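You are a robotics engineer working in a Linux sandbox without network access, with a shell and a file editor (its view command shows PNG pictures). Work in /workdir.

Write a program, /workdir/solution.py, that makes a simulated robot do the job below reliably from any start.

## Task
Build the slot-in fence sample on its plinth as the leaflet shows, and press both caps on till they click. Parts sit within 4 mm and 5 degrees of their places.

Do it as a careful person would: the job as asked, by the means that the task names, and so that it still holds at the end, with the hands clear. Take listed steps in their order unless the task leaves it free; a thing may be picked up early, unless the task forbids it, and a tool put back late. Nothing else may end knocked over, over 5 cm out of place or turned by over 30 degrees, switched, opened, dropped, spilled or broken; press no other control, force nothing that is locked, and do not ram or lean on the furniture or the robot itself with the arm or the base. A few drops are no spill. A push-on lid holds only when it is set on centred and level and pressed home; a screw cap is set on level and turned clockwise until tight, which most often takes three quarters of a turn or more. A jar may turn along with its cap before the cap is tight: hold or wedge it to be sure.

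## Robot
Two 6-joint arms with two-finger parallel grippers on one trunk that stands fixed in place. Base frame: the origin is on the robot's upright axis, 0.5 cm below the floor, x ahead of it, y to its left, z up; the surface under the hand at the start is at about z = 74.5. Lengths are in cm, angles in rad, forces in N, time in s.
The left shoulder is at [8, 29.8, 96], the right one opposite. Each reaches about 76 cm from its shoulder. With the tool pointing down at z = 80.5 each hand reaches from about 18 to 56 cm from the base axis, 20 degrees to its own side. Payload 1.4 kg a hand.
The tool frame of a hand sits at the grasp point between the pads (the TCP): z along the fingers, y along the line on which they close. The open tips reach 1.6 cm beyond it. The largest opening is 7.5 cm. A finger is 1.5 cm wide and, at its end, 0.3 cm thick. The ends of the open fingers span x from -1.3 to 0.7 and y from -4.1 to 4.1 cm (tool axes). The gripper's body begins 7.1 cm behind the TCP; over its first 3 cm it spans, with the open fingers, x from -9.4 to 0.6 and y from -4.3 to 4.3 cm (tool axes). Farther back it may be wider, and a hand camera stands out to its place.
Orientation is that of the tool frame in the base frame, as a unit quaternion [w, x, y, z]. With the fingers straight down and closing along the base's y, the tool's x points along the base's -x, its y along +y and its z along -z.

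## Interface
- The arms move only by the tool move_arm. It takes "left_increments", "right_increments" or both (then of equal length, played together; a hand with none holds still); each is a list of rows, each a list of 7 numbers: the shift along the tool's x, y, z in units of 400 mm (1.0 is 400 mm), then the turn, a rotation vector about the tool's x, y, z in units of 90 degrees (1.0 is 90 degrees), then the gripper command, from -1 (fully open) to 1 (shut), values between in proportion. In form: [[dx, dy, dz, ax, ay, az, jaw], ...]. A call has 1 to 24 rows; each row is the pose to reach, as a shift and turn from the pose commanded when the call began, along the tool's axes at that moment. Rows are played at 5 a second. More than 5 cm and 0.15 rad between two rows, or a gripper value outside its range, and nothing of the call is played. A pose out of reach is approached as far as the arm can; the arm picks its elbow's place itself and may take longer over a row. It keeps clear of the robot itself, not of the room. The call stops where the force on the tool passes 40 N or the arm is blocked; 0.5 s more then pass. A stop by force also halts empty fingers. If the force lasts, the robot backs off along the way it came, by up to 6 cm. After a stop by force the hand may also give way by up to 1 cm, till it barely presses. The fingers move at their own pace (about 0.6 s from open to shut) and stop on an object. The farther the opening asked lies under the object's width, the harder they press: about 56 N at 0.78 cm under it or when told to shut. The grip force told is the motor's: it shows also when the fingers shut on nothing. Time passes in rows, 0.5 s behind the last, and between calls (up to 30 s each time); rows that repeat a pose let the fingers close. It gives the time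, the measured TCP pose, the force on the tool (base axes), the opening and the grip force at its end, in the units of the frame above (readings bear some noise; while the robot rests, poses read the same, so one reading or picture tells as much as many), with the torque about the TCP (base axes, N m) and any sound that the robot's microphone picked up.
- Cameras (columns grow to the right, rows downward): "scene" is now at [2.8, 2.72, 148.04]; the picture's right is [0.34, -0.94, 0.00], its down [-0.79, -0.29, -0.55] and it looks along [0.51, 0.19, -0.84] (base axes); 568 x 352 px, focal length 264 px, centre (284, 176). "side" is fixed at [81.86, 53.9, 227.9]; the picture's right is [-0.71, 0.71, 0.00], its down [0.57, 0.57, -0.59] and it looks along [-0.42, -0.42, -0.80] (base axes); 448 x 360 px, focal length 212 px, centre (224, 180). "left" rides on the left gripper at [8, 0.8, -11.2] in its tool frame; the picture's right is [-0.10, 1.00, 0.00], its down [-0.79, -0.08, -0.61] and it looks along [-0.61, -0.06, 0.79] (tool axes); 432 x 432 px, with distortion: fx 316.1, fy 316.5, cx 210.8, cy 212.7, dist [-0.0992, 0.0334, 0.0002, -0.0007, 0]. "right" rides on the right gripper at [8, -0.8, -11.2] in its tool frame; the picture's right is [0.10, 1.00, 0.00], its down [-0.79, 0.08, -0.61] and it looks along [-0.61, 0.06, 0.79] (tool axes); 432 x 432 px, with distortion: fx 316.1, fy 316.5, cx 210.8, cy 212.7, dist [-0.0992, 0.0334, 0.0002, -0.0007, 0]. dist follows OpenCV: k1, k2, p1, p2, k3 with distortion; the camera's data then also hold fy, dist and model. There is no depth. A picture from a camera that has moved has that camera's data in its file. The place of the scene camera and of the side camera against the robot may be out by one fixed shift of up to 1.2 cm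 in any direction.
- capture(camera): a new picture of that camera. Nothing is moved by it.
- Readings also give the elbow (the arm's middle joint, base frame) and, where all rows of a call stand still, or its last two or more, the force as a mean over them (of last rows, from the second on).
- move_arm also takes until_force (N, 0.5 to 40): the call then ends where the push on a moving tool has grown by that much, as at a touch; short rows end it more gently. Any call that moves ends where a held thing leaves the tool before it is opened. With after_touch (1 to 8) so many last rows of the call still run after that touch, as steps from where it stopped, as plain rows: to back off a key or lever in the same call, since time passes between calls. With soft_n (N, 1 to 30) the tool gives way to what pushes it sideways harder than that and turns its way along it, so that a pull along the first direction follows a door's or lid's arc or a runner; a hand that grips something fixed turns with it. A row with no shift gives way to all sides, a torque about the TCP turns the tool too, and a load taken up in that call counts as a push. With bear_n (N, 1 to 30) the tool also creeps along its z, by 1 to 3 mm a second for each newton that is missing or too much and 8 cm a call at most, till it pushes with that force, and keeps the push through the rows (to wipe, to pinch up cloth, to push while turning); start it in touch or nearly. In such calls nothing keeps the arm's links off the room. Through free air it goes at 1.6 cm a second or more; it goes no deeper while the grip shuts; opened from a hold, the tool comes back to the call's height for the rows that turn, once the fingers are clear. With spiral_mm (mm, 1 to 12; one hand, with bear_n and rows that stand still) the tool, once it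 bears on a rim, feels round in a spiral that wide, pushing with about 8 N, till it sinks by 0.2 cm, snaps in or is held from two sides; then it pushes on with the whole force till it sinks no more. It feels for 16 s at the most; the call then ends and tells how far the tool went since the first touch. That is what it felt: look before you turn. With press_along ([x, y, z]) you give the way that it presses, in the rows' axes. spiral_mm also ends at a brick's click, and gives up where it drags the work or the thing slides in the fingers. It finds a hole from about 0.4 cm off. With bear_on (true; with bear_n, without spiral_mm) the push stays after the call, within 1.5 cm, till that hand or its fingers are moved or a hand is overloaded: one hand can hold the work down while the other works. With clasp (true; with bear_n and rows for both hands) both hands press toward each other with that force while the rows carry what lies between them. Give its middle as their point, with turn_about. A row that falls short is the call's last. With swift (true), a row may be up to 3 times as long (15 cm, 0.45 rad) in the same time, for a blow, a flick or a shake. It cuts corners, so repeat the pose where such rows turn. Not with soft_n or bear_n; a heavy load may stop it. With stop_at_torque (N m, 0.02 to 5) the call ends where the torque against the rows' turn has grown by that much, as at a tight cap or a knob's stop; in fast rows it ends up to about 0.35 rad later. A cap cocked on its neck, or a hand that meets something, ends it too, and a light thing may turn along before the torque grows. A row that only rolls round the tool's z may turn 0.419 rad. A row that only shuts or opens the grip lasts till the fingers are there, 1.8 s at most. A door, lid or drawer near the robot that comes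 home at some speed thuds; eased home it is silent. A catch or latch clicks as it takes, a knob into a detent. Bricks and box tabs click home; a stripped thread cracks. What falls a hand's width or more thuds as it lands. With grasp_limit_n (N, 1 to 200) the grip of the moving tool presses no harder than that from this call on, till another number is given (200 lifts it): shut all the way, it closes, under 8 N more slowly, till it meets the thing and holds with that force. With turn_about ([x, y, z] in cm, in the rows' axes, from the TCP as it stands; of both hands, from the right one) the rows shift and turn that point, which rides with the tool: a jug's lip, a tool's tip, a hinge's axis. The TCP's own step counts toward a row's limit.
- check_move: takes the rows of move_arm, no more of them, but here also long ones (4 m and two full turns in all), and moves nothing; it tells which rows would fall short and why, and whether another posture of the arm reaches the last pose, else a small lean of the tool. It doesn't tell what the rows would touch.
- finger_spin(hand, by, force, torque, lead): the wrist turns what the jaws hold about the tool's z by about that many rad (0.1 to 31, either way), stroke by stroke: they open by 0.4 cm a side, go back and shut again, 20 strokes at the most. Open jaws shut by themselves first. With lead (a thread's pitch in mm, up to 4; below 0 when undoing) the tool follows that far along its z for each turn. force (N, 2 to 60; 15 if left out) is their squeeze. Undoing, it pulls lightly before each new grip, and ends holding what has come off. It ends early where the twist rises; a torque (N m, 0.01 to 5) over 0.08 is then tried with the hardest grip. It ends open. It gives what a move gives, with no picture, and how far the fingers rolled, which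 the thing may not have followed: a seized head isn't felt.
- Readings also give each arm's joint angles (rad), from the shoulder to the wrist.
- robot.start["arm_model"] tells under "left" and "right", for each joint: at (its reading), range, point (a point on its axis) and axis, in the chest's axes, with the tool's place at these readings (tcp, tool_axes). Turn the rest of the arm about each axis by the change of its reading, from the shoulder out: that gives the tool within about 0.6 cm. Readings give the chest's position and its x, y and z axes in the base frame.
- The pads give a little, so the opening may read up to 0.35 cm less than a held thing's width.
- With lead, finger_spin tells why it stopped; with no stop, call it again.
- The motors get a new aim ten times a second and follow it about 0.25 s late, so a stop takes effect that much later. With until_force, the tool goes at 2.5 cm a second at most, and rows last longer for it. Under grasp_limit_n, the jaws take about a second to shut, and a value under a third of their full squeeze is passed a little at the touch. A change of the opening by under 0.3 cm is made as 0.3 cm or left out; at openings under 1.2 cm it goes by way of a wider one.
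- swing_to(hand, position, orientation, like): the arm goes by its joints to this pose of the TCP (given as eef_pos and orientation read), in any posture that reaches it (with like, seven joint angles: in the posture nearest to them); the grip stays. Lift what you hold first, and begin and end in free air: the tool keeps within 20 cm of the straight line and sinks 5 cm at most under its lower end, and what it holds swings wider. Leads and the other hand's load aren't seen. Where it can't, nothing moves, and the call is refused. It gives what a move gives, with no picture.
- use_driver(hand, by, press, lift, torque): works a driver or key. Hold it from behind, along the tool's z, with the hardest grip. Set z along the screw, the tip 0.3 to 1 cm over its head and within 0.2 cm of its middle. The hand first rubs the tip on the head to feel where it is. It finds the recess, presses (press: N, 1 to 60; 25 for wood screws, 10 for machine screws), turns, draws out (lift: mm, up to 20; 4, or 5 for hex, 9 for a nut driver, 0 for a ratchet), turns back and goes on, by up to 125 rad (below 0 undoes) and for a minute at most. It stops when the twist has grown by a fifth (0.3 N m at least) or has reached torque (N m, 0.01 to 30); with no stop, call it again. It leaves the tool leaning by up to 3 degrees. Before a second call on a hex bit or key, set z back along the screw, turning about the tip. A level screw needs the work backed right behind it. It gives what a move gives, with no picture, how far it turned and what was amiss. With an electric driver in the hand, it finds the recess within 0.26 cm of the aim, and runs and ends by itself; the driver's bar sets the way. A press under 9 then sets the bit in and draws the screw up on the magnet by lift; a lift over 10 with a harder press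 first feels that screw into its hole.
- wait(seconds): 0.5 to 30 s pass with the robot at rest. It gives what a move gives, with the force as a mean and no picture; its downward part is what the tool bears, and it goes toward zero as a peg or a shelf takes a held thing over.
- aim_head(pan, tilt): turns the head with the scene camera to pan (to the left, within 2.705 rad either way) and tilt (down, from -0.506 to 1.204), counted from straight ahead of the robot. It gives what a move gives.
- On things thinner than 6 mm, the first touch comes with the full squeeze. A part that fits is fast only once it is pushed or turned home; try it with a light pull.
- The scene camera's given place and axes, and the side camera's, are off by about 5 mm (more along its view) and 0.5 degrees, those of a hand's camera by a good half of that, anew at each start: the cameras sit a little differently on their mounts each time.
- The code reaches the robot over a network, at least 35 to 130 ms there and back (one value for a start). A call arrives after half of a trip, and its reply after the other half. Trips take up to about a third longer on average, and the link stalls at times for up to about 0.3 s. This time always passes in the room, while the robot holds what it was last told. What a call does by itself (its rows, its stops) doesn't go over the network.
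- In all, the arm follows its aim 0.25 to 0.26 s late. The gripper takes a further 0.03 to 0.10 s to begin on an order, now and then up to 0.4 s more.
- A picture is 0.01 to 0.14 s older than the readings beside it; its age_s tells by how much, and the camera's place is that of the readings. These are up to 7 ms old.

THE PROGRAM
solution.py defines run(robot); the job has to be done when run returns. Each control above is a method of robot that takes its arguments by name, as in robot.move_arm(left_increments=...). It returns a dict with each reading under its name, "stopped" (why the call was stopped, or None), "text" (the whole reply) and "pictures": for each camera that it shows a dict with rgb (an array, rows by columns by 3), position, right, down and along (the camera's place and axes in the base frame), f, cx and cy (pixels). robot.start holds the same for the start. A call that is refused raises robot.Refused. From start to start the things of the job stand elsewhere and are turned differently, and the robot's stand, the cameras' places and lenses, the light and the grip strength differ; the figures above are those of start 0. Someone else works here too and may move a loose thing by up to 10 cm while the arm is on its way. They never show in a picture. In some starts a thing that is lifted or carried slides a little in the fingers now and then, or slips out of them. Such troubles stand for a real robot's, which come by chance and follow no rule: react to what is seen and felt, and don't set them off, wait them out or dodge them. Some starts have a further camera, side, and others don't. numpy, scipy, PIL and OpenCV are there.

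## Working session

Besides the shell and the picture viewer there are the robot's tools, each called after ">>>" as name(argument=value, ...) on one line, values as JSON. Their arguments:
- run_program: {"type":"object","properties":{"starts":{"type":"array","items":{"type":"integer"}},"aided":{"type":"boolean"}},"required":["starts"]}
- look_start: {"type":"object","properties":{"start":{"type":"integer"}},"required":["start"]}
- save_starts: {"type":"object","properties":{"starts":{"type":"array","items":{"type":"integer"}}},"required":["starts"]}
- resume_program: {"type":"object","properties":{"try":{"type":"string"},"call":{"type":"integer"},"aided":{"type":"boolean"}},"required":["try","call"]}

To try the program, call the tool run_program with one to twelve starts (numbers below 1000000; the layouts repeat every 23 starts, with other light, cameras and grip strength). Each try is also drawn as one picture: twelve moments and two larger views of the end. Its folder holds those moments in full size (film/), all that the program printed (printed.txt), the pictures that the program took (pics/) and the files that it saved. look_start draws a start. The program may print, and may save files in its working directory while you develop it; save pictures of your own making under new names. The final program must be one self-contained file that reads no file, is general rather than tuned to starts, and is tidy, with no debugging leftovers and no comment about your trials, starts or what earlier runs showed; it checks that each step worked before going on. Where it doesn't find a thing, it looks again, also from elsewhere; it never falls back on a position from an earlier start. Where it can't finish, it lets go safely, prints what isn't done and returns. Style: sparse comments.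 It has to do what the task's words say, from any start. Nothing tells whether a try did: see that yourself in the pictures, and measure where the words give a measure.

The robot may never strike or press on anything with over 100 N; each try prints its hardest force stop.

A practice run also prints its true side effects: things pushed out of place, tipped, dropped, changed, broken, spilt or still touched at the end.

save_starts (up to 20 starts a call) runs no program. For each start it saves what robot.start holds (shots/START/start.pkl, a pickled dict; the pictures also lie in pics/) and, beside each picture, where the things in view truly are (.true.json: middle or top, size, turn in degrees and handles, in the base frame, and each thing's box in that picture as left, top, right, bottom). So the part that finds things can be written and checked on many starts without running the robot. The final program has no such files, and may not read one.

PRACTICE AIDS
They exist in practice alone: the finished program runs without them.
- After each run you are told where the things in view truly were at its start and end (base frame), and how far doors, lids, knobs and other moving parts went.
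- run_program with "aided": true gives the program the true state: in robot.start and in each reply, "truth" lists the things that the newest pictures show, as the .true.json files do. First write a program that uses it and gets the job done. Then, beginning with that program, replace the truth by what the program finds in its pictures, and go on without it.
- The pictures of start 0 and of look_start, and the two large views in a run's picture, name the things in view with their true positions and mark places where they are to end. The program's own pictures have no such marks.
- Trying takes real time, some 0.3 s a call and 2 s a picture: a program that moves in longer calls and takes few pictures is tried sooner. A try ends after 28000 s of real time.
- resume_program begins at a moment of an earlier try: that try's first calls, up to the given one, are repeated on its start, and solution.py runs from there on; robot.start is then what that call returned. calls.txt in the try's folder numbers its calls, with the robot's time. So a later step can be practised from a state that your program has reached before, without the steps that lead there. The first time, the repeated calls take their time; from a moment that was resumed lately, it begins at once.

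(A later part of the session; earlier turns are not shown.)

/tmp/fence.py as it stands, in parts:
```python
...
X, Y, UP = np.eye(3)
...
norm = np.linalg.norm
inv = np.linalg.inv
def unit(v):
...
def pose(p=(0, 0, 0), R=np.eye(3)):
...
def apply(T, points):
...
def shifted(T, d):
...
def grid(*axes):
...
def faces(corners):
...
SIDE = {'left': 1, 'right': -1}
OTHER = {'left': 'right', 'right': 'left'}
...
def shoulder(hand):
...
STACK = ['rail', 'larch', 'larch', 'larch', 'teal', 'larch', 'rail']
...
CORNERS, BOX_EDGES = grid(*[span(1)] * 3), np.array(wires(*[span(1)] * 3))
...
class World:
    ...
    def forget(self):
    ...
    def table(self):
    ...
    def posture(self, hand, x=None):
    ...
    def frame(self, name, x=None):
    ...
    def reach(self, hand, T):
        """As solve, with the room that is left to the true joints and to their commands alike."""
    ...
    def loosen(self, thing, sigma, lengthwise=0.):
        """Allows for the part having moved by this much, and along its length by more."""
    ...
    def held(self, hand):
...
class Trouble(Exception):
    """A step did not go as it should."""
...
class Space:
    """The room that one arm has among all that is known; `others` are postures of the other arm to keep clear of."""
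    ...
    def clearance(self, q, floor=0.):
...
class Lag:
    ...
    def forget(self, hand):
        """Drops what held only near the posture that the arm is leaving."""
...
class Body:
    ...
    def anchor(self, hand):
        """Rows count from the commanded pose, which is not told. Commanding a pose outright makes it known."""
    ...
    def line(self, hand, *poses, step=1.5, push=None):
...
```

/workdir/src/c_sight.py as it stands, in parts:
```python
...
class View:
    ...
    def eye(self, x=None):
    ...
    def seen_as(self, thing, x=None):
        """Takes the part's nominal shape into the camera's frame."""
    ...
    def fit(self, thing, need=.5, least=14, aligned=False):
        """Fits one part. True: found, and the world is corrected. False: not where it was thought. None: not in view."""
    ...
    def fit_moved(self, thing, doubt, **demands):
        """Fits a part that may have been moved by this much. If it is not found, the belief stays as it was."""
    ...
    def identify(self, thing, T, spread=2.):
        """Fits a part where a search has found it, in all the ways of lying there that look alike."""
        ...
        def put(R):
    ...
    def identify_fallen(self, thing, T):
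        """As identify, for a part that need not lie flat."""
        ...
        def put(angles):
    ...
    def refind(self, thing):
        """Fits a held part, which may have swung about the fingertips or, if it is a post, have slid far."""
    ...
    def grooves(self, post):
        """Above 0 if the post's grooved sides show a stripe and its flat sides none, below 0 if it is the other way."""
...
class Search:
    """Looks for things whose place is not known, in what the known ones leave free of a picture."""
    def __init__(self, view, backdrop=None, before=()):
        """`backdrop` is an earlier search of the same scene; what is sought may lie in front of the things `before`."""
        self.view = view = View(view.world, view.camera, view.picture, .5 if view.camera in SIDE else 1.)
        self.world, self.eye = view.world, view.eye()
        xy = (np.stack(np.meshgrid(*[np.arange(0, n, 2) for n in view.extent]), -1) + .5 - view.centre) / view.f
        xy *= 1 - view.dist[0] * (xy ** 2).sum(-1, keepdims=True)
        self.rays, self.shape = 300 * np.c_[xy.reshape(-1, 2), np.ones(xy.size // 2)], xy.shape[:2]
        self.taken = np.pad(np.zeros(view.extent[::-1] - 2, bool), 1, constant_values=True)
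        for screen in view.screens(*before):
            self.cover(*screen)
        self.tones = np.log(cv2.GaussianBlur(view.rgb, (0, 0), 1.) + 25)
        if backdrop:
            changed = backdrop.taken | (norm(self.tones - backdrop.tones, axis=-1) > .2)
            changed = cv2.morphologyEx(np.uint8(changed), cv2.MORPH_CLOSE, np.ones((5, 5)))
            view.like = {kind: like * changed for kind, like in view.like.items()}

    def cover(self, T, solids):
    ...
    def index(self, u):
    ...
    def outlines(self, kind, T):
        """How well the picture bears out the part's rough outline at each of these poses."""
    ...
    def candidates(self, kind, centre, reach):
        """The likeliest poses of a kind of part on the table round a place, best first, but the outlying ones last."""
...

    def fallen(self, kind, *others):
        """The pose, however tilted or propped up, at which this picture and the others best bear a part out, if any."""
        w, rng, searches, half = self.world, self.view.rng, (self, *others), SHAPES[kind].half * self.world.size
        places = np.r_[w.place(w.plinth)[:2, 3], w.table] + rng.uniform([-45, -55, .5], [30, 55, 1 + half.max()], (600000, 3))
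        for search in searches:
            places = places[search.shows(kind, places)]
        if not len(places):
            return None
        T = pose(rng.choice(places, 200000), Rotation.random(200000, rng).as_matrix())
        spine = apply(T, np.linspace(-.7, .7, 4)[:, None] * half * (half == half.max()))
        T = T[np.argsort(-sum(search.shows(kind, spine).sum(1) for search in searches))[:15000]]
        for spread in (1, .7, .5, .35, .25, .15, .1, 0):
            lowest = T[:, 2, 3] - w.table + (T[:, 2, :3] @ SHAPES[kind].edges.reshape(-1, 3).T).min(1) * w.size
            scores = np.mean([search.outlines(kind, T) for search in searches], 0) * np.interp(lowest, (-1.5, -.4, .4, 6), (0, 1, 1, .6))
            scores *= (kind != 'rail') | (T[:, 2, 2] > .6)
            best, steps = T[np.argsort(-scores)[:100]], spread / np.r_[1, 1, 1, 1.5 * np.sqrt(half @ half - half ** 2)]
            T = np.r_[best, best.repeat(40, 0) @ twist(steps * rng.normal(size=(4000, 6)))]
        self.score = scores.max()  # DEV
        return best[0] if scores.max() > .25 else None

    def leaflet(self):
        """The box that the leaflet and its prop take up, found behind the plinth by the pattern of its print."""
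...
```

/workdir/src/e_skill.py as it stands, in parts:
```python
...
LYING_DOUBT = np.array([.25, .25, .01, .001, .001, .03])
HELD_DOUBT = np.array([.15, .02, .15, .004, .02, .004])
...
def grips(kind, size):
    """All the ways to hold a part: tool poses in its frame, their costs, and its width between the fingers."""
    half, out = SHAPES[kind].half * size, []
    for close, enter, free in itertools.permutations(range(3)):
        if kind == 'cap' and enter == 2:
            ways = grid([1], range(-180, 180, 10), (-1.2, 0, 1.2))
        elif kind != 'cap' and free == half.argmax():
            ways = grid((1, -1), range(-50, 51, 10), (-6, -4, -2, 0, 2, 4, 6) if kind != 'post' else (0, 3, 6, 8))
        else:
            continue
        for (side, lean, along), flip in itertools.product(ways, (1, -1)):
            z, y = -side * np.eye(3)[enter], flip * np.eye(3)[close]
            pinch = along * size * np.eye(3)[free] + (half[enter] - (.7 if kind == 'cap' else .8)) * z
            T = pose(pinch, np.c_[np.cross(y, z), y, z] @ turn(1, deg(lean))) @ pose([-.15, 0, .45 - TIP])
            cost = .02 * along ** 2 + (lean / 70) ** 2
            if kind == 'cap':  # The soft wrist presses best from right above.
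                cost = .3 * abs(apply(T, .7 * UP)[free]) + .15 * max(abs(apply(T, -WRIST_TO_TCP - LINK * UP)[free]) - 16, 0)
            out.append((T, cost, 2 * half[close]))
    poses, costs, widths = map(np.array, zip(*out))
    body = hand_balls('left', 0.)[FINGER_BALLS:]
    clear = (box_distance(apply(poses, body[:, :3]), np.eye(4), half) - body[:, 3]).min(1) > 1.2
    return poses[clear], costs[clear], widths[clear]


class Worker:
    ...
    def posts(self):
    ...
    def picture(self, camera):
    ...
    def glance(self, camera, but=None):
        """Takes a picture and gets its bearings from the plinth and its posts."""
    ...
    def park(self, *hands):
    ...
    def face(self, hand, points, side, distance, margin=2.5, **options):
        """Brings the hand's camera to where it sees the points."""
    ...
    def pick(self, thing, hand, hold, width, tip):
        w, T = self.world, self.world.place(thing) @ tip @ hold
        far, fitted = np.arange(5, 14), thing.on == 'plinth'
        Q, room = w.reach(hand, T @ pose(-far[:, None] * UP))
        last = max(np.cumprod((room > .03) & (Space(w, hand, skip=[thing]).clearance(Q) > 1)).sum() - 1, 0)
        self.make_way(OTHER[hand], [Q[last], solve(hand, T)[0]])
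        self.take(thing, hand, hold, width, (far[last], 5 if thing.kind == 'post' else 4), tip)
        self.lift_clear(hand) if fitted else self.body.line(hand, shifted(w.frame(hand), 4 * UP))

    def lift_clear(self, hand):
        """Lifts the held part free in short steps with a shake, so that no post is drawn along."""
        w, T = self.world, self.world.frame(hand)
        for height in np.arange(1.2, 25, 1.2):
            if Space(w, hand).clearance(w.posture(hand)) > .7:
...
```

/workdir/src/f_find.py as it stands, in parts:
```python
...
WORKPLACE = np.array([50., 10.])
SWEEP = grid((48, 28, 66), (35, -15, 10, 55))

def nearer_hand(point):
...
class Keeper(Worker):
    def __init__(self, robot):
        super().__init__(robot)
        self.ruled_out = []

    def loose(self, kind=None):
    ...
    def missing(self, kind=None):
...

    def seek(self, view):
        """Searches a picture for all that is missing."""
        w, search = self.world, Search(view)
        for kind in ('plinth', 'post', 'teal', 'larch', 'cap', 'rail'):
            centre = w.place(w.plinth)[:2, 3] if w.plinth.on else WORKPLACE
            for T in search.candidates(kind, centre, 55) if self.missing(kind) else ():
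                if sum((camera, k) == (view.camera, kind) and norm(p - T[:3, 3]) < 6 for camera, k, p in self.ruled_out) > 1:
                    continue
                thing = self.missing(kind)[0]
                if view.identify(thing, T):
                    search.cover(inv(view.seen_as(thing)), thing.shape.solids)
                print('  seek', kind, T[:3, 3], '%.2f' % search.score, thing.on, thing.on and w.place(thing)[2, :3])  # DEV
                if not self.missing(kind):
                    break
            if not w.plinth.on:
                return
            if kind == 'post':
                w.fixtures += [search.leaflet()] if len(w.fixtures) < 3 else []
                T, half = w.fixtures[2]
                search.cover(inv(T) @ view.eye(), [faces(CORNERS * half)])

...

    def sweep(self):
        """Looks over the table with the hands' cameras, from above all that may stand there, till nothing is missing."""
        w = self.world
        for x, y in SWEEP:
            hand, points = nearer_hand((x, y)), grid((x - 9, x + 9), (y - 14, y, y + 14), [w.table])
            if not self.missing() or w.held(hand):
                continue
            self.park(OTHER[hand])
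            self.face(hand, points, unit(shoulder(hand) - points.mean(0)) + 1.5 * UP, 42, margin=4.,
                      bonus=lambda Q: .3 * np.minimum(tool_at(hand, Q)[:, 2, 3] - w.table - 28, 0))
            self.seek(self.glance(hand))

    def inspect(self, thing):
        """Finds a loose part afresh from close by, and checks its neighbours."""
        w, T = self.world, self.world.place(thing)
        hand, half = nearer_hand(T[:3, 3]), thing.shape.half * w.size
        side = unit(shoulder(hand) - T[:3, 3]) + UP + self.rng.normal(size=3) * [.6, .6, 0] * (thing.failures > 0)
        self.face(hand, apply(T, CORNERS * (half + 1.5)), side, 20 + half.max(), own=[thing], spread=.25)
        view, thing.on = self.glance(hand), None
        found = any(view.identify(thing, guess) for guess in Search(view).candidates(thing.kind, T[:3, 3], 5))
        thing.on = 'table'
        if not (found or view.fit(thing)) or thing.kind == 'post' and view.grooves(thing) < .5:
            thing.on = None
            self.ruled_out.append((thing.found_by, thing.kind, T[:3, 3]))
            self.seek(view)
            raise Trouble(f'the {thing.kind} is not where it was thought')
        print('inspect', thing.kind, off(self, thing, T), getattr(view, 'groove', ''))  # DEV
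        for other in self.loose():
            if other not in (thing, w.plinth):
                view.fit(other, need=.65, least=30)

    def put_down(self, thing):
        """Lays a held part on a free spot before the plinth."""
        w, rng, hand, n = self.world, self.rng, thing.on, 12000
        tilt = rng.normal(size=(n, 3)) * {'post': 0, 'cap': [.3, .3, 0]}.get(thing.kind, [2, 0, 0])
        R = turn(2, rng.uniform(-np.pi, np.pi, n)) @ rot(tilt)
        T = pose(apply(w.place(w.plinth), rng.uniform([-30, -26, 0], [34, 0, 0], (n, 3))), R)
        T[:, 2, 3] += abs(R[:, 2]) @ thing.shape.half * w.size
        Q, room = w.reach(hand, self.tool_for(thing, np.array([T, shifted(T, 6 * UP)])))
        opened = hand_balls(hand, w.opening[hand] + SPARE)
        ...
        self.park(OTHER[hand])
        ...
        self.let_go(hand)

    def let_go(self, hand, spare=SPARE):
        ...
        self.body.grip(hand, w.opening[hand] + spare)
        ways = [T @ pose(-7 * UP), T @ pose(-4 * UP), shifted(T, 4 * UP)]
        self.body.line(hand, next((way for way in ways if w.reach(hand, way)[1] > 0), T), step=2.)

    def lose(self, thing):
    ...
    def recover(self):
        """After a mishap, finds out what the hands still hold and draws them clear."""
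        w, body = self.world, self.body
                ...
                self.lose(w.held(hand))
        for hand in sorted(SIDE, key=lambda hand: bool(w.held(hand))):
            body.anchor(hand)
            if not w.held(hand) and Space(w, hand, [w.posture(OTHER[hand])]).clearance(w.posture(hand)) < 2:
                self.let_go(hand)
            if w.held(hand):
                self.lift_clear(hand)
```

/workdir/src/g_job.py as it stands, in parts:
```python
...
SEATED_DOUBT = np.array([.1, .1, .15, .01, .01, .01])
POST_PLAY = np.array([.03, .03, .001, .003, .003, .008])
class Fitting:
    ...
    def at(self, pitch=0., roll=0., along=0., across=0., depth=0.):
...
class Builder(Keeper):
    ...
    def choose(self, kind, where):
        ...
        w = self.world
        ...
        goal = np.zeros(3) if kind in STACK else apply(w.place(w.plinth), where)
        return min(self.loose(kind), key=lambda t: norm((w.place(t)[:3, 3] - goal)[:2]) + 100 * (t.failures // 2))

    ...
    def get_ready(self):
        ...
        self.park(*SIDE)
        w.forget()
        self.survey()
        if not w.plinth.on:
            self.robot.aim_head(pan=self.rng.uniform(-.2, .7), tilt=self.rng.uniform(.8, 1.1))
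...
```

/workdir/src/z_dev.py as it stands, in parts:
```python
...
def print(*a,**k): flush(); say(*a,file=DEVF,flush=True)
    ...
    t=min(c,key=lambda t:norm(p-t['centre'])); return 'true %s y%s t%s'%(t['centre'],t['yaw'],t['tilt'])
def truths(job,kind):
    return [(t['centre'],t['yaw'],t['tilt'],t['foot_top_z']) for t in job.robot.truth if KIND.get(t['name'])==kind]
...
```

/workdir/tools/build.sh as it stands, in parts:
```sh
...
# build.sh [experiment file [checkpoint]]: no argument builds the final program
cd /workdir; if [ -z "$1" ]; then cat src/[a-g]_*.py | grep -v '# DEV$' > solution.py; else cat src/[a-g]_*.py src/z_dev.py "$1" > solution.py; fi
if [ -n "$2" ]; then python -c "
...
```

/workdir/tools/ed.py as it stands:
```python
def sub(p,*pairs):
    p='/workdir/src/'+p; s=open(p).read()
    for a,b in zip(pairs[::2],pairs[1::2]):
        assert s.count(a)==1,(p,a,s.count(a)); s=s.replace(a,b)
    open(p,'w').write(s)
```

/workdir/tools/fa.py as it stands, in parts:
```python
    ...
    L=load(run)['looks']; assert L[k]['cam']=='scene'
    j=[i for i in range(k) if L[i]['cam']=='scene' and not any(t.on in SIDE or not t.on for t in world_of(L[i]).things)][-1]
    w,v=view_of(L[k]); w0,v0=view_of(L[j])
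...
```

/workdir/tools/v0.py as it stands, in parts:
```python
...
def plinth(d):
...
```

View /workdir/v/a.png

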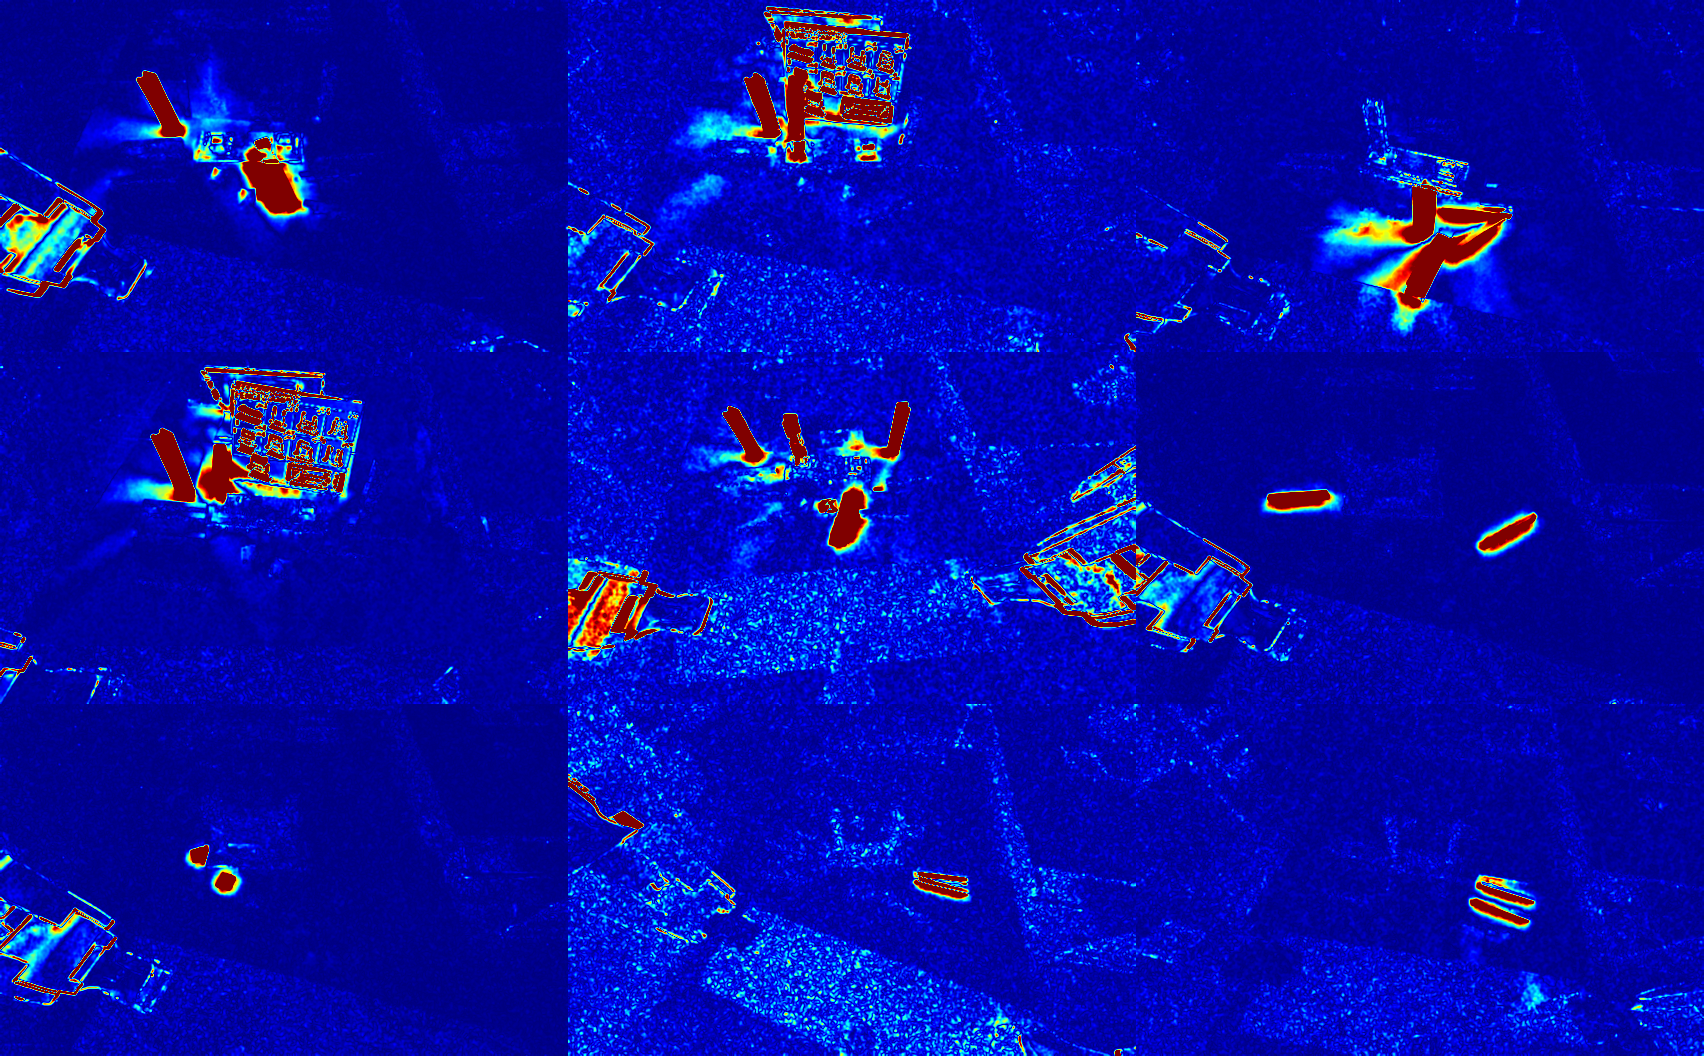

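```bash
cd /workdir/tools && export OMP_NUM_THREADS=1 && python - <<'EOF'
from ed import sub
sub('c_sight.py',"{kind: like * changed for kind, like in view.like.items()}","{kind: like if kind == 'plinth' else like * changed for kind, like in view.like.items()}",
'''    def fallen(self, kind, *others):
        """The pose, however tilted or propped up, at which this picture and the others best bear a part out, if any."""''',
'''    def fallen(self, kind, others=(), rival=None):
        """The pose, however tilted, that this picture and the others bear out best, if it clearly beats a rival pose."""''',
'''        self.score = scores.max()  # DEV
        return best[0] if scores.max() > .25 else None
''','''        to_beat = 0 if rival is None else np.mean([search.outlines(kind, rival[None]) for search in searches]) + .1
        self.score = scores.max(); print('  fallen', kind, len(searches), '%.2f %.2f' % (scores.max(), to_beat), best[0][:3, 3], best[0][2, :3])  # DEV
        return best[0] if scores.max() > max(to_beat, .25) else None
''')
sub('e_skill.py',"            ways = grid((1, -1), range(-50, 51, 10), (-6, -4, -2, 0, 2, 4, 6) if kind != 'post' else (0, 3, 6, 8))",
"            ways = grid((1, -1), range(-50, 51, 10), np.arange(-3, 4) * (2.8 if kind == 'post' else 2))")
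s=open('/workdir/src/f_find.py').read()
a=s.index("    def seek(self, view):"); b=s.index("    def sweep(self):")
s=s[:a]+'''    def search(self, view, fallen=False):
        """Sets up a search of a picture; a fallen part is also sought in front of what is built."""
        built = [t for t in self.world.things if t.kind == 'plinth' or t.on == 'plinth']
        return Search(view, self.backdrop if view.camera == 'scene' else None, built if fallen else ())

    def seek(self, view):
        """Searches a picture for all that is missing and may stand or lie flat on the table."""
        w, search = self.world, self.search(view)
        for kind in ('plinth', 'post', 'teal', 'larch', 'cap', 'rail'):
            centre = w.place(w.plinth)[:2, 3] if w.plinth.on else WORKPLACE
            for T in search.candidates(kind, centre, 55) if self.missing(kind) else ():
                if sum((camera, k) == (view.camera, kind) and norm(p - T[:3, 3]) < 6 for camera, k, p in self.ruled_out) > 1:
                    continue
                thing = self.missing(kind)[0]
                if view.identify(thing, T):
                    search.cover(inv(view.seen_as(thing)), thing.shape.solids)
                print('  seek', kind, T[:3, 3], '%.2f' % search.score, thing.on, thing.on and w.place(thing)[2, :3])  # DEV
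                if not self.missing(kind):
                    break
            if not w.plinth.on:
                return
            if kind == 'plinth' and view.camera == 'scene' and self.missing('post'):
                w.fixtures[2:] = [search.leaflet()]
            if kind == 'post':
                T, half = w.fixtures[2]
                search.cover(inv(T) @ view.eye(), [faces(CORNERS * half)])

    def survey(self):
        """With the arms out of the way, checks that nothing has been moved, and looks for whatever has."""
        w = self.world
        self.park(*[hand for hand in SIDE if not (w.held(hand) and w.plinth.on)])
        self.scene, belief = self.picture('scene'), (w.x, w.P)
        for thing in self.loose():
            w.P = w.P.copy()
            w.loosen(thing, SHIFT_DOUBT)
            if self.scene.fit(thing, least=12) is False:
                print('GONE', thing.kind, w.place(thing)[:3, 3])  # DEV
                thing.on = None
            w.x, w.P = belief
        w.loosen(w.plinth, SHIFT_DOUBT)
        if self.missing():
            self.seek(self.scene)
        for thing in self.missing() if self.backdrop and w.plinth.on else ():
            T = self.search(self.scene, fallen=True).fallen(thing.kind)
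            if T is not None:
                w.put(thing, 'table', inv(w.frame('table')) @ T, LYING_DOUBT)
        if not self.backdrop or all(t.on in ('table', 'plinth') for t in w.things):
            self.backdrop = self.search(self.scene, fallen=True)

'''+s[b:]
a=s.index("    def inspect(self, thing):"); b=s.index("    def put_down(")
s=s[:a]+'''    def close_up(self, hand, thing, side):
        """A picture of the whole part, taken from a somewhat different side after each failure."""
        w, half = self.world, thing.shape.half * self.world.size
        side = side + self.rng.normal(size=3) * [.5, .5, 0] * (thing.failures > 0)
        own = [thing, w.plinth, *self.posts()] if thing.on == 'plinth' else [thing]
        self.face(hand, apply(w.place(thing), CORNERS * (half + 1.3)), side, 19 + half.max(), own=own, spread=.25)
        return self.glance(hand, thing)

    def inspect(self, thing):
        """Finds a loose part afresh from close by, and checks its neighbours."""
        w, place = self.world, self.world.place(thing)[:3, 3]
        hand = nearer_hand(place)
        view, thing.on = self.close_up(hand, thing, unit(shoulder(hand) - place) + UP), None
        near, far, belief = self.search(view, fallen=True), self.search(self.scene, fallen=True), (w.x, w.P)
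        found = any(view.identify(thing, guess) for guess in self.search(view).candidates(thing.kind, place, 5))
        thing.on = 'table'
        found = found or view.fit(thing)
        T = far.fallen(thing.kind, [near], w.place(thing) if found else None) if thing.failures or not found else None
        if T is not None:
            w.x, w.P = belief
            found = view.identify_fallen(thing, T)
        if not found or thing.kind == 'post' and thing.at[2, 2] == 1 and view.grooves(thing) < .5:
            thing.on = None
            self.ruled_out.append((thing.found_by, thing.kind, place))
            self.seek(view)
            raise Trouble(f'the {thing.kind} is not where it was thought')
        print('inspect', thing.kind, w.place(thing)[:3, 3], w.place(thing)[2, :3], near_truth(self, thing), getattr(view, 'groove', ''))  # DEV
        for other in self.loose():
            if other not in (thing, w.plinth):
                view.fit(other, need=.65, least=30)

'''+s[b:]
open('/workdir/src/f_find.py','w').write(s)
sub('f_find.py',"        self.ruled_out = []\n","        self.ruled_out, self.scene, self.backdrop = [], None, None\n",
"SWEEP = grid","SHIFT_DOUBT = np.array([.25, .25, .01, .001, .001, .015])\nSWEEP = grid",
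'''        ways = [T @ pose(-7 * UP), T @ pose(-4 * UP), shifted(T, 4 * UP)]
        self.body.line(hand, next((way for way in ways if w.reach(hand, way)[1] > 0), T), step=2.)
''','''        ways = np.array([T @ pose(-7 * UP), T @ pose(-4 * UP), shifted(T, 4 * UP), T])
        Q, room = w.reach(hand, ways)
        apart = Space(w, hand, [w.posture(OTHER[hand])], skip=w.things).clearance(Q, 9.)
        self.body.line(hand, next(iter(ways[(room > 0) & (apart >= min(apart[-1], 1.))]), T), step=2.)
''','''        for hand in sorted(SIDE, key=lambda hand: bool(w.held(hand))):
            body.anchor(hand)
            if not w.held(hand) and Space(w, hand, [w.posture(OTHER[hand])]).clearance(w.posture(hand)) < 2:
                self.let_go(hand)
            if w.held(hand):
                self.lift_clear(hand)
''','''            body.anchor(hand)
        for hand in SIDE:
            if not w.held(hand) and Space(w, hand, [w.posture(OTHER[hand])]).clearance(w.posture(hand)) < 2:
                self.let_go(hand)
        for thing in [t for t in w.things if t.on in SIDE]:
            w.loosen(thing, HELD_DOUBT, .4)
            with contextlib.suppress(NoViewpoint):
                self.close_up(OTHER[thing.on], thing, unit(shoulder(OTHER[thing.on]) - w.place(thing)[:3, 3]) + UP / 2).refind(thing)
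            print('examined', w.place(thing)[:3, 3], w.place(thing)[2, :3], near_truth(self, thing))  # DEV
            self.lift_clear(thing.on)
''','finds out what the hands still hold and draws them clear','finds out what the hands still hold, and how, and draws them clear')
sub('g_job.py','''        w, T = self.world, self.world.place(thing)
        hand, half = nearer_hand(T[:3, 3]), thing.shape.half * w.size
        side = w.place(w.plinth)[:3, :3] @ [self.rng.uniform(-.6, .6) * (thing.failures > 0), -1, .7]
        self.park(OTHER[hand])
        self.face(hand, apply(T, CORNERS * (half + 1)), side, 16 + 1.2 * half.max(), own=[thing, w.plinth, *self.posts()], spread=.25)
        for post in self.posts():
            w.loosen(post, 2 * POST_PLAY)
        view = self.glance(hand, thing)
        for doubt, need in ((SEATED_DOUBT, .6), (8 * SEATED_DOUBT, .8)):
            w.loosen(thing, doubt)
            if view.fit(thing, need):
''','''        w, hand = self.world, nearer_hand(self.world.place(thing)[:3, 3])
        self.park(OTHER[hand])
        for post in self.posts():
            w.loosen(post, 2 * POST_PLAY)
        view = self.close_up(hand, thing, w.place(w.plinth)[:3, :3] @ [0, -1, .7])
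        for doubt, need in ((SEATED_DOUBT, .6), (8 * SEATED_DOUBT, .8)):
            if view.fit_moved(thing, doubt, need=need):
''',"+ 100 * (t.failures // 2))","+ 100 * (t.failures // 3) * (kind in STACK))",
'''        w.forget()
        self.survey()''','''        w.forget()
        self.backdrop = None
        self.survey()''')
sub('z_dev.py',"def truths(job,kind):","near_truth=near\ndef truths(job,kind):")
EOF
sed -i "s/ or not t.on for t in world_of/ for t in world_of/" fa.py
python fa.py 031_start2:26:post 031_start3:20:post 031_start5:49:post 031_start6:21:post 031_start7:35:post 031_start8:33:post 029_start48:88:larch 029_start48:119:cap 029_start47:37:rail 029_start55:38:rail | grep -v '^  fallen'
```

```text
031_start2:26:post 0.49 [39.7 12.3 83.7] tilt 43 [44.7, 15.0, 77.1] 98 2.0s
031_start3:20:post 0.59 [60.3 30.3 80.7] tilt 111 [68.4, 32.1, 81.7] 73 1.8s
031_start5:49:post 0.51 [24.5  3.8 84.3] tilt 133 [25.6, 3.8, 82.3] 59 1.7s
031_start6:21:post 0.71 [ 66.  -11.2  84.3] tilt 49 [57.7, -25.9, 86.3] 0 1.8s
031_start7:35:post 0.73 [63.  28.1 80.4] tilt 114 [54.0, 24.2, 86.6] 0 1.8s
031_start8:33:post 0.80 [69.  15.2 84. ] tilt 141 [61.7, 13.8, 87.5] 0 1.8s
029_start48:88:larch 0.78 [ 52.5 -14.   75.3] tilt 178 [52.7, -13.5, 75.1] 0 0.7s
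029_start48:119:cap 0.77 [49.5 44.  75.2] tilt 139 [49.4, 45.1, 74.7] 0 0.8s
029_start47:37:rail 0.27 [ 52.3 -15.   77.9] tilt 23 [55.2, -15.6, 74.5] 180 0.7s
029_start55:38:rail 0.59 [ 36.9 -20.2  78.8] tilt 34 [39.1, -23.9, 73.9] 0 0.8s
```

```bash
cd /workdir && ls && wc -l src/*.py && cat tools/build.sh && cat src/x11.py
```

```text
__pycache__
old
pics
runs
shots
solution.py
src
start0
tools
v
   198 src/a_geo.py
   231 src/b_world.py
   432 src/c_sight.py
   272 src/d_motion.py
   274 src/e_skill.py
   162 src/f_find.py
   298 src/g_job.py
    20 src/x10.py
    34 src/x11.py
    14 src/x3.py
    73 src/x4.py
    41 src/x5.py
     8 src/x6.py
    12 src/x7.py
    13 src/x8.py
     8 src/x9.py
    84 src/z_dev.py
  2174 total
#!/bin/bash
# build.sh [experiment file [checkpoint]]: no argument builds the final program
cd /workdir; if [ -z "$1" ]; then cat src/[a-g]_*.py | grep -v '# DEV$' > solution.py; else cat src/[a-g]_*.py src/z_dev.py "$1" > solution.py; fi
if [ -n "$2" ]; then python -c "
import base64,zlib,pickle,sys
b=open('runs/$2.pkl','rb').read(); print('\nSAVED=%r'%base64.b64encode(zlib.compress(b))); print('call',pickle.loads(b)['n'],file=sys.stderr)" >> solution.py; fi
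python -m py_compile solution.py && wc -l solution.py
DROP=dict(post=1.,cap=0.,rail=0.,larch=0.,teal=0.); STEPS=2
ROWS=dict(post=16,cap=34,rail=80,larch=80,teal=80)
D=dict(left=None)
_play2=Body.play
def play2(s,hand,aims):
    if s.world.held(hand) and D['left'] is not None and len(aims)>2:
        if D['left']<len(aims):
            k=max(D['left'],2); D['left']=None; t=s.world.held(hand)
            _play2(s,hand,aims[:k]); say('drop',t.kind,apply(inv(s.world.place(s.world.plinth)),s.world.place(t)[:3,3]).round()); print('DROP',t.kind,s.robot.n)
            for jaw in (1-2*min(s.world.opening[hand]+1.,7.5)/7.5,1.):
                s.take(s.robot.move_arm(**{hand+'_increments':[[0,0,0,0,0,0,jaw]]*4}))
            s.aim,s.unsure=dict(s.world.q),set(SIDE)
            raise Trouble('-')
        D['left']-=len(aims)
    _play2(s,hand,aims)
Body.play=play2
_watch=Builder.watch
def watch(s,*a): D['left']=None; return _watch(s,*a)
Builder.watch=watch
def experiment(job):
    rng=np.random.default_rng(int(abs(job.robot.start['left_wrist_force'][0]*10+job.robot.start['left_eef_pos'][0]*1000+job.robot.start['right_eef_pos'][1]*777)))
    try:
        if not resume(job): job.insist(job.get_ready); checkpoint(job,'p0')
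        for kind,where in PLACES[job.done:STEPS]:
            job.part,job.body.clicks=None,0
            D['left']=int(rng.uniform(0,ROWS[kind])) if rng.random()<DROP[kind] else None
            job.insist(job.fill,kind,where); job.done+=1; checkpoint(job,'p%d'%job.done)
    except Trouble as t: say('GAVE UP',t)
    D['left']=None
    job.insist(job.clear_away)
    job.picture('scene')
    for t in sorted([t for t in job.world.things if t.on=='plinth'],key=lambda t:t.scaled[2]): print('END',t.kind,true_off(job,t))
    say('done',job.done,'calls',job.robot.n,'looks',len(LOG['looks']),'real %.0f'%(time.time()-T0))
TRIES=5
```

```bash
cd /workdir && cat src/f_find.py
```

```text
# ---------------------------------------------------------------- keeping track of the parts

WORKPLACE = np.array([50., 10.])
SHIFT_DOUBT = np.array([.25, .25, .01, .001, .001, .015])
SWEEP = grid((48, 28, 66), (35, -15, 10, 55))


def nearer_hand(point):
    return 'left' if point[1] > 5 else 'right'


class Keeper(Worker):
    def __init__(self, robot):
        super().__init__(robot)
        self.ruled_out, self.scene, self.backdrop = [], None, None

    def loose(self, kind=None):
        return [t for t in self.world.known(kind) if t.on == 'table']

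    def missing(self, kind=None):
        return [t for t in self.world.things if not t.on and kind in (None, t.kind)]

    def search(self, view, fallen=False):
        """Sets up a search of a picture; a fallen part is also sought in front of what is built."""
        built = [t for t in self.world.things if t.kind == 'plinth' or t.on == 'plinth']
        return Search(view, self.backdrop if view.camera == 'scene' else None, built if fallen else ())

    def seek(self, view):
        """Searches a picture for all that is missing and may stand or lie flat on the table."""
        w, search = self.world, self.search(view)
        for kind in ('plinth', 'post', 'teal', 'larch', 'cap', 'rail'):
            centre = w.place(w.plinth)[:2, 3] if w.plinth.on else WORKPLACE
            for T in search.candidates(kind, centre, 55) if self.missing(kind) else ():
                if sum((camera, k) == (view.camera, kind) and norm(p - T[:3, 3]) < 6 for camera, k, p in self.ruled_out) > 1:
                    continue
                thing = self.missing(kind)[0]
                if view.identify(thing, T):
                    search.cover(inv(view.seen_as(thing)), thing.shape.solids)
                print('  seek', kind, T[:3, 3], '%.2f' % search.score, thing.on, thing.on and w.place(thing)[2, :3])  # DEV
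                if not self.missing(kind):
                    break
            if not w.plinth.on:
                return
            if kind == 'plinth' and view.camera == 'scene' and self.missing('post'):
                w.fixtures[2:] = [search.leaflet()]
            if kind == 'post':
                T, half = w.fixtures[2]
                search.cover(inv(T) @ view.eye(), [faces(CORNERS * half)])

    def survey(self):
        """With the arms out of the way, checks that nothing has been moved, and looks for whatever has."""
        w = self.world
        self.park(*[hand for hand in SIDE if not (w.held(hand) and w.plinth.on)])
        self.scene, belief = self.picture('scene'), (w.x, w.P)
        for thing in self.loose():
            w.P = w.P.copy()
            w.loosen(thing, SHIFT_DOUBT)
            if self.scene.fit(thing, least=12) is False:
                print('GONE', thing.kind, w.place(thing)[:3, 3])  # DEV
                thing.on = None
            w.x, w.P = belief
        w.loosen(w.plinth, SHIFT_DOUBT)
        if self.missing():
            self.seek(self.scene)
        for thing in self.missing() if self.backdrop and w.plinth.on else ():
            T = self.search(self.scene, fallen=True).fallen(thing.kind)
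            if T is not None:
                w.put(thing, 'table', inv(w.frame('table')) @ T, LYING_DOUBT)
        if not self.backdrop or all(t.on in ('table', 'plinth') for t in w.things):
            self.backdrop = self.search(self.scene, fallen=True)

    def sweep(self):
        """Looks over the table with the hands' cameras, from above all that may stand there, till nothing is missing."""
        w = self.world
        for x, y in SWEEP:
            hand, points = nearer_hand((x, y)), grid((x - 9, x + 9), (y - 14, y, y + 14), [w.table])
            if not self.missing() or w.held(hand):
                continue
            self.park(OTHER[hand])
            self.face(hand, points, unit(shoulder(hand) - points.mean(0)) + 1.5 * UP, 42, margin=4.,
                      bonus=lambda Q: .3 * np.minimum(tool_at(hand, Q)[:, 2, 3] - w.table - 28, 0))
            self.seek(self.glance(hand))

    def close_up(self, hand, thing, side):
        """A picture of the whole part, taken from a somewhat different side after each failure."""
        w, half = self.world, thing.shape.half * self.world.size
        side = side + self.rng.normal(size=3) * [.5, .5, 0] * (thing.failures > 0)
        own = [thing, w.plinth, *self.posts()] if thing.on == 'plinth' else [thing]
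        self.face(hand, apply(w.place(thing), CORNERS * (half + 1.3)), side, 19 + half.max(), own=own, spread=.25)
        return self.glance(hand, thing)

    def inspect(self, thing):
        """Finds a loose part afresh from close by, and checks its neighbours."""
        w, place = self.world, self.world.place(thing)[:3, 3]
        hand = nearer_hand(place)
        view, thing.on = self.close_up(hand, thing, unit(shoulder(hand) - place) + UP), None
        near, far, belief = self.search(view, fallen=True), self.search(self.scene, fallen=True), (w.x, w.P)
        found = any(view.identify(thing, guess) for guess in self.search(view).candidates(thing.kind, place, 5))
        thing.on = 'table'
        found = found or view.fit(thing)
        T = far.fallen(thing.kind, [near], w.place(thing) if found else None) if thing.failures or not found else None
        if T is not None:
            w.x, w.P = belief
            found = view.identify_fallen(thing, T)
        if not found or thing.kind == 'post' and thing.at[2, 2] == 1 and view.grooves(thing) < .5:
            thing.on = None
            self.ruled_out.append((thing.found_by, thing.kind, place))
            self.seek(view)
            raise Trouble(f'the {thing.kind} is not where it was thought')
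        print('inspect', thing.kind, w.place(thing)[:3, 3], w.place(thing)[2, :3], near_truth(self, thing), getattr(view, 'groove', ''))  # DEV
        for other in self.loose():
            if other not in (thing, w.plinth):
                view.fit(other, need=.65, least=30)

    def put_down(self, thing):
        """Lays a held part on a free spot before the plinth."""
        w, rng, hand, n = self.world, self.rng, thing.on, 12000
        tilt = rng.normal(size=(n, 3)) * {'post': 0, 'cap': [.3, .3, 0]}.get(thing.kind, [2, 0, 0])
        R = turn(2, rng.uniform(-np.pi, np.pi, n)) @ rot(tilt)
        T = pose(apply(w.place(w.plinth), rng.uniform([-30, -26, 0], [34, 0, 0], (n, 3))), R)
        T[:, 2, 3] += abs(R[:, 2]) @ thing.shape.half * w.size
        Q, room = w.reach(hand, self.tool_for(thing, np.array([T, shifted(T, 6 * UP)])))
        opened = hand_balls(hand, w.opening[hand] + SPARE)
        free = Space(w, hand, balls=np.r_[laden_balls(w, hand), opened]).clearance(Q[0], 5.)
        score = np.minimum(free, 4) - 2 * cramp(room.min(0)) + 8 * abs(R[:, 2]).max(1) + .5 * abs(R[:, 2, 2])
        T = T[(score - 20 * (Space(w, hand, balls=opened).clearance(Q[0]) < .2)).argmax()]
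        self.park(OTHER[hand])
        self.go(hand, self.tool_for(thing, shifted(T, 4 * UP)), 1.5)
        self.body.line(hand, self.tool_for(thing, T), step=.8, push=1.5)
        w.put_on_table(thing, pose(T[:3, 3], turn(2, heading(T[:3, 0]))), .8, .1)
        self.let_go(hand)

    def let_go(self, hand, spare=SPARE):
        w, T = self.world, self.world.frame(hand)
        self.body.grip(hand, w.opening[hand] + spare)
        ways = np.array([T @ pose(-7 * UP), T @ pose(-4 * UP), shifted(T, 4 * UP), T])
        Q, room = w.reach(hand, ways)
        apart = Space(w, hand, [w.posture(OTHER[hand])], skip=w.things).clearance(Q, 9.)
        self.body.line(hand, next(iter(ways[(room > 0) & (apart >= min(apart[-1], 1.))]), T), step=2.)

    def lose(self, thing):
        thing.on = None

    def recover(self):
        """After a mishap, finds out what the hands still hold, and how, and draws them clear."""
        w, body = self.world, self.body
        body.take(self.robot.wait(seconds=1.5))
        for hand in SIDE:
            if body.emptied(hand):
                self.lose(w.held(hand))
            body.anchor(hand)
        for hand in SIDE:
            if not w.held(hand) and Space(w, hand, [w.posture(OTHER[hand])]).clearance(w.posture(hand)) < 2:
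                self.let_go(hand)
        for thing in [t for t in w.things if t.on in SIDE]:
            w.loosen(thing, HELD_DOUBT, .4)
            with contextlib.suppress(NoViewpoint):
                self.close_up(OTHER[thing.on], thing, unit(shoulder(OTHER[thing.on]) - w.place(thing)[:3, 3]) + UP / 2).refind(thing)
            print('examined', w.place(thing)[:3, 3], w.place(thing)[2, :3], near_truth(self, thing))  # DEV
            self.lift_clear(thing.on)
```

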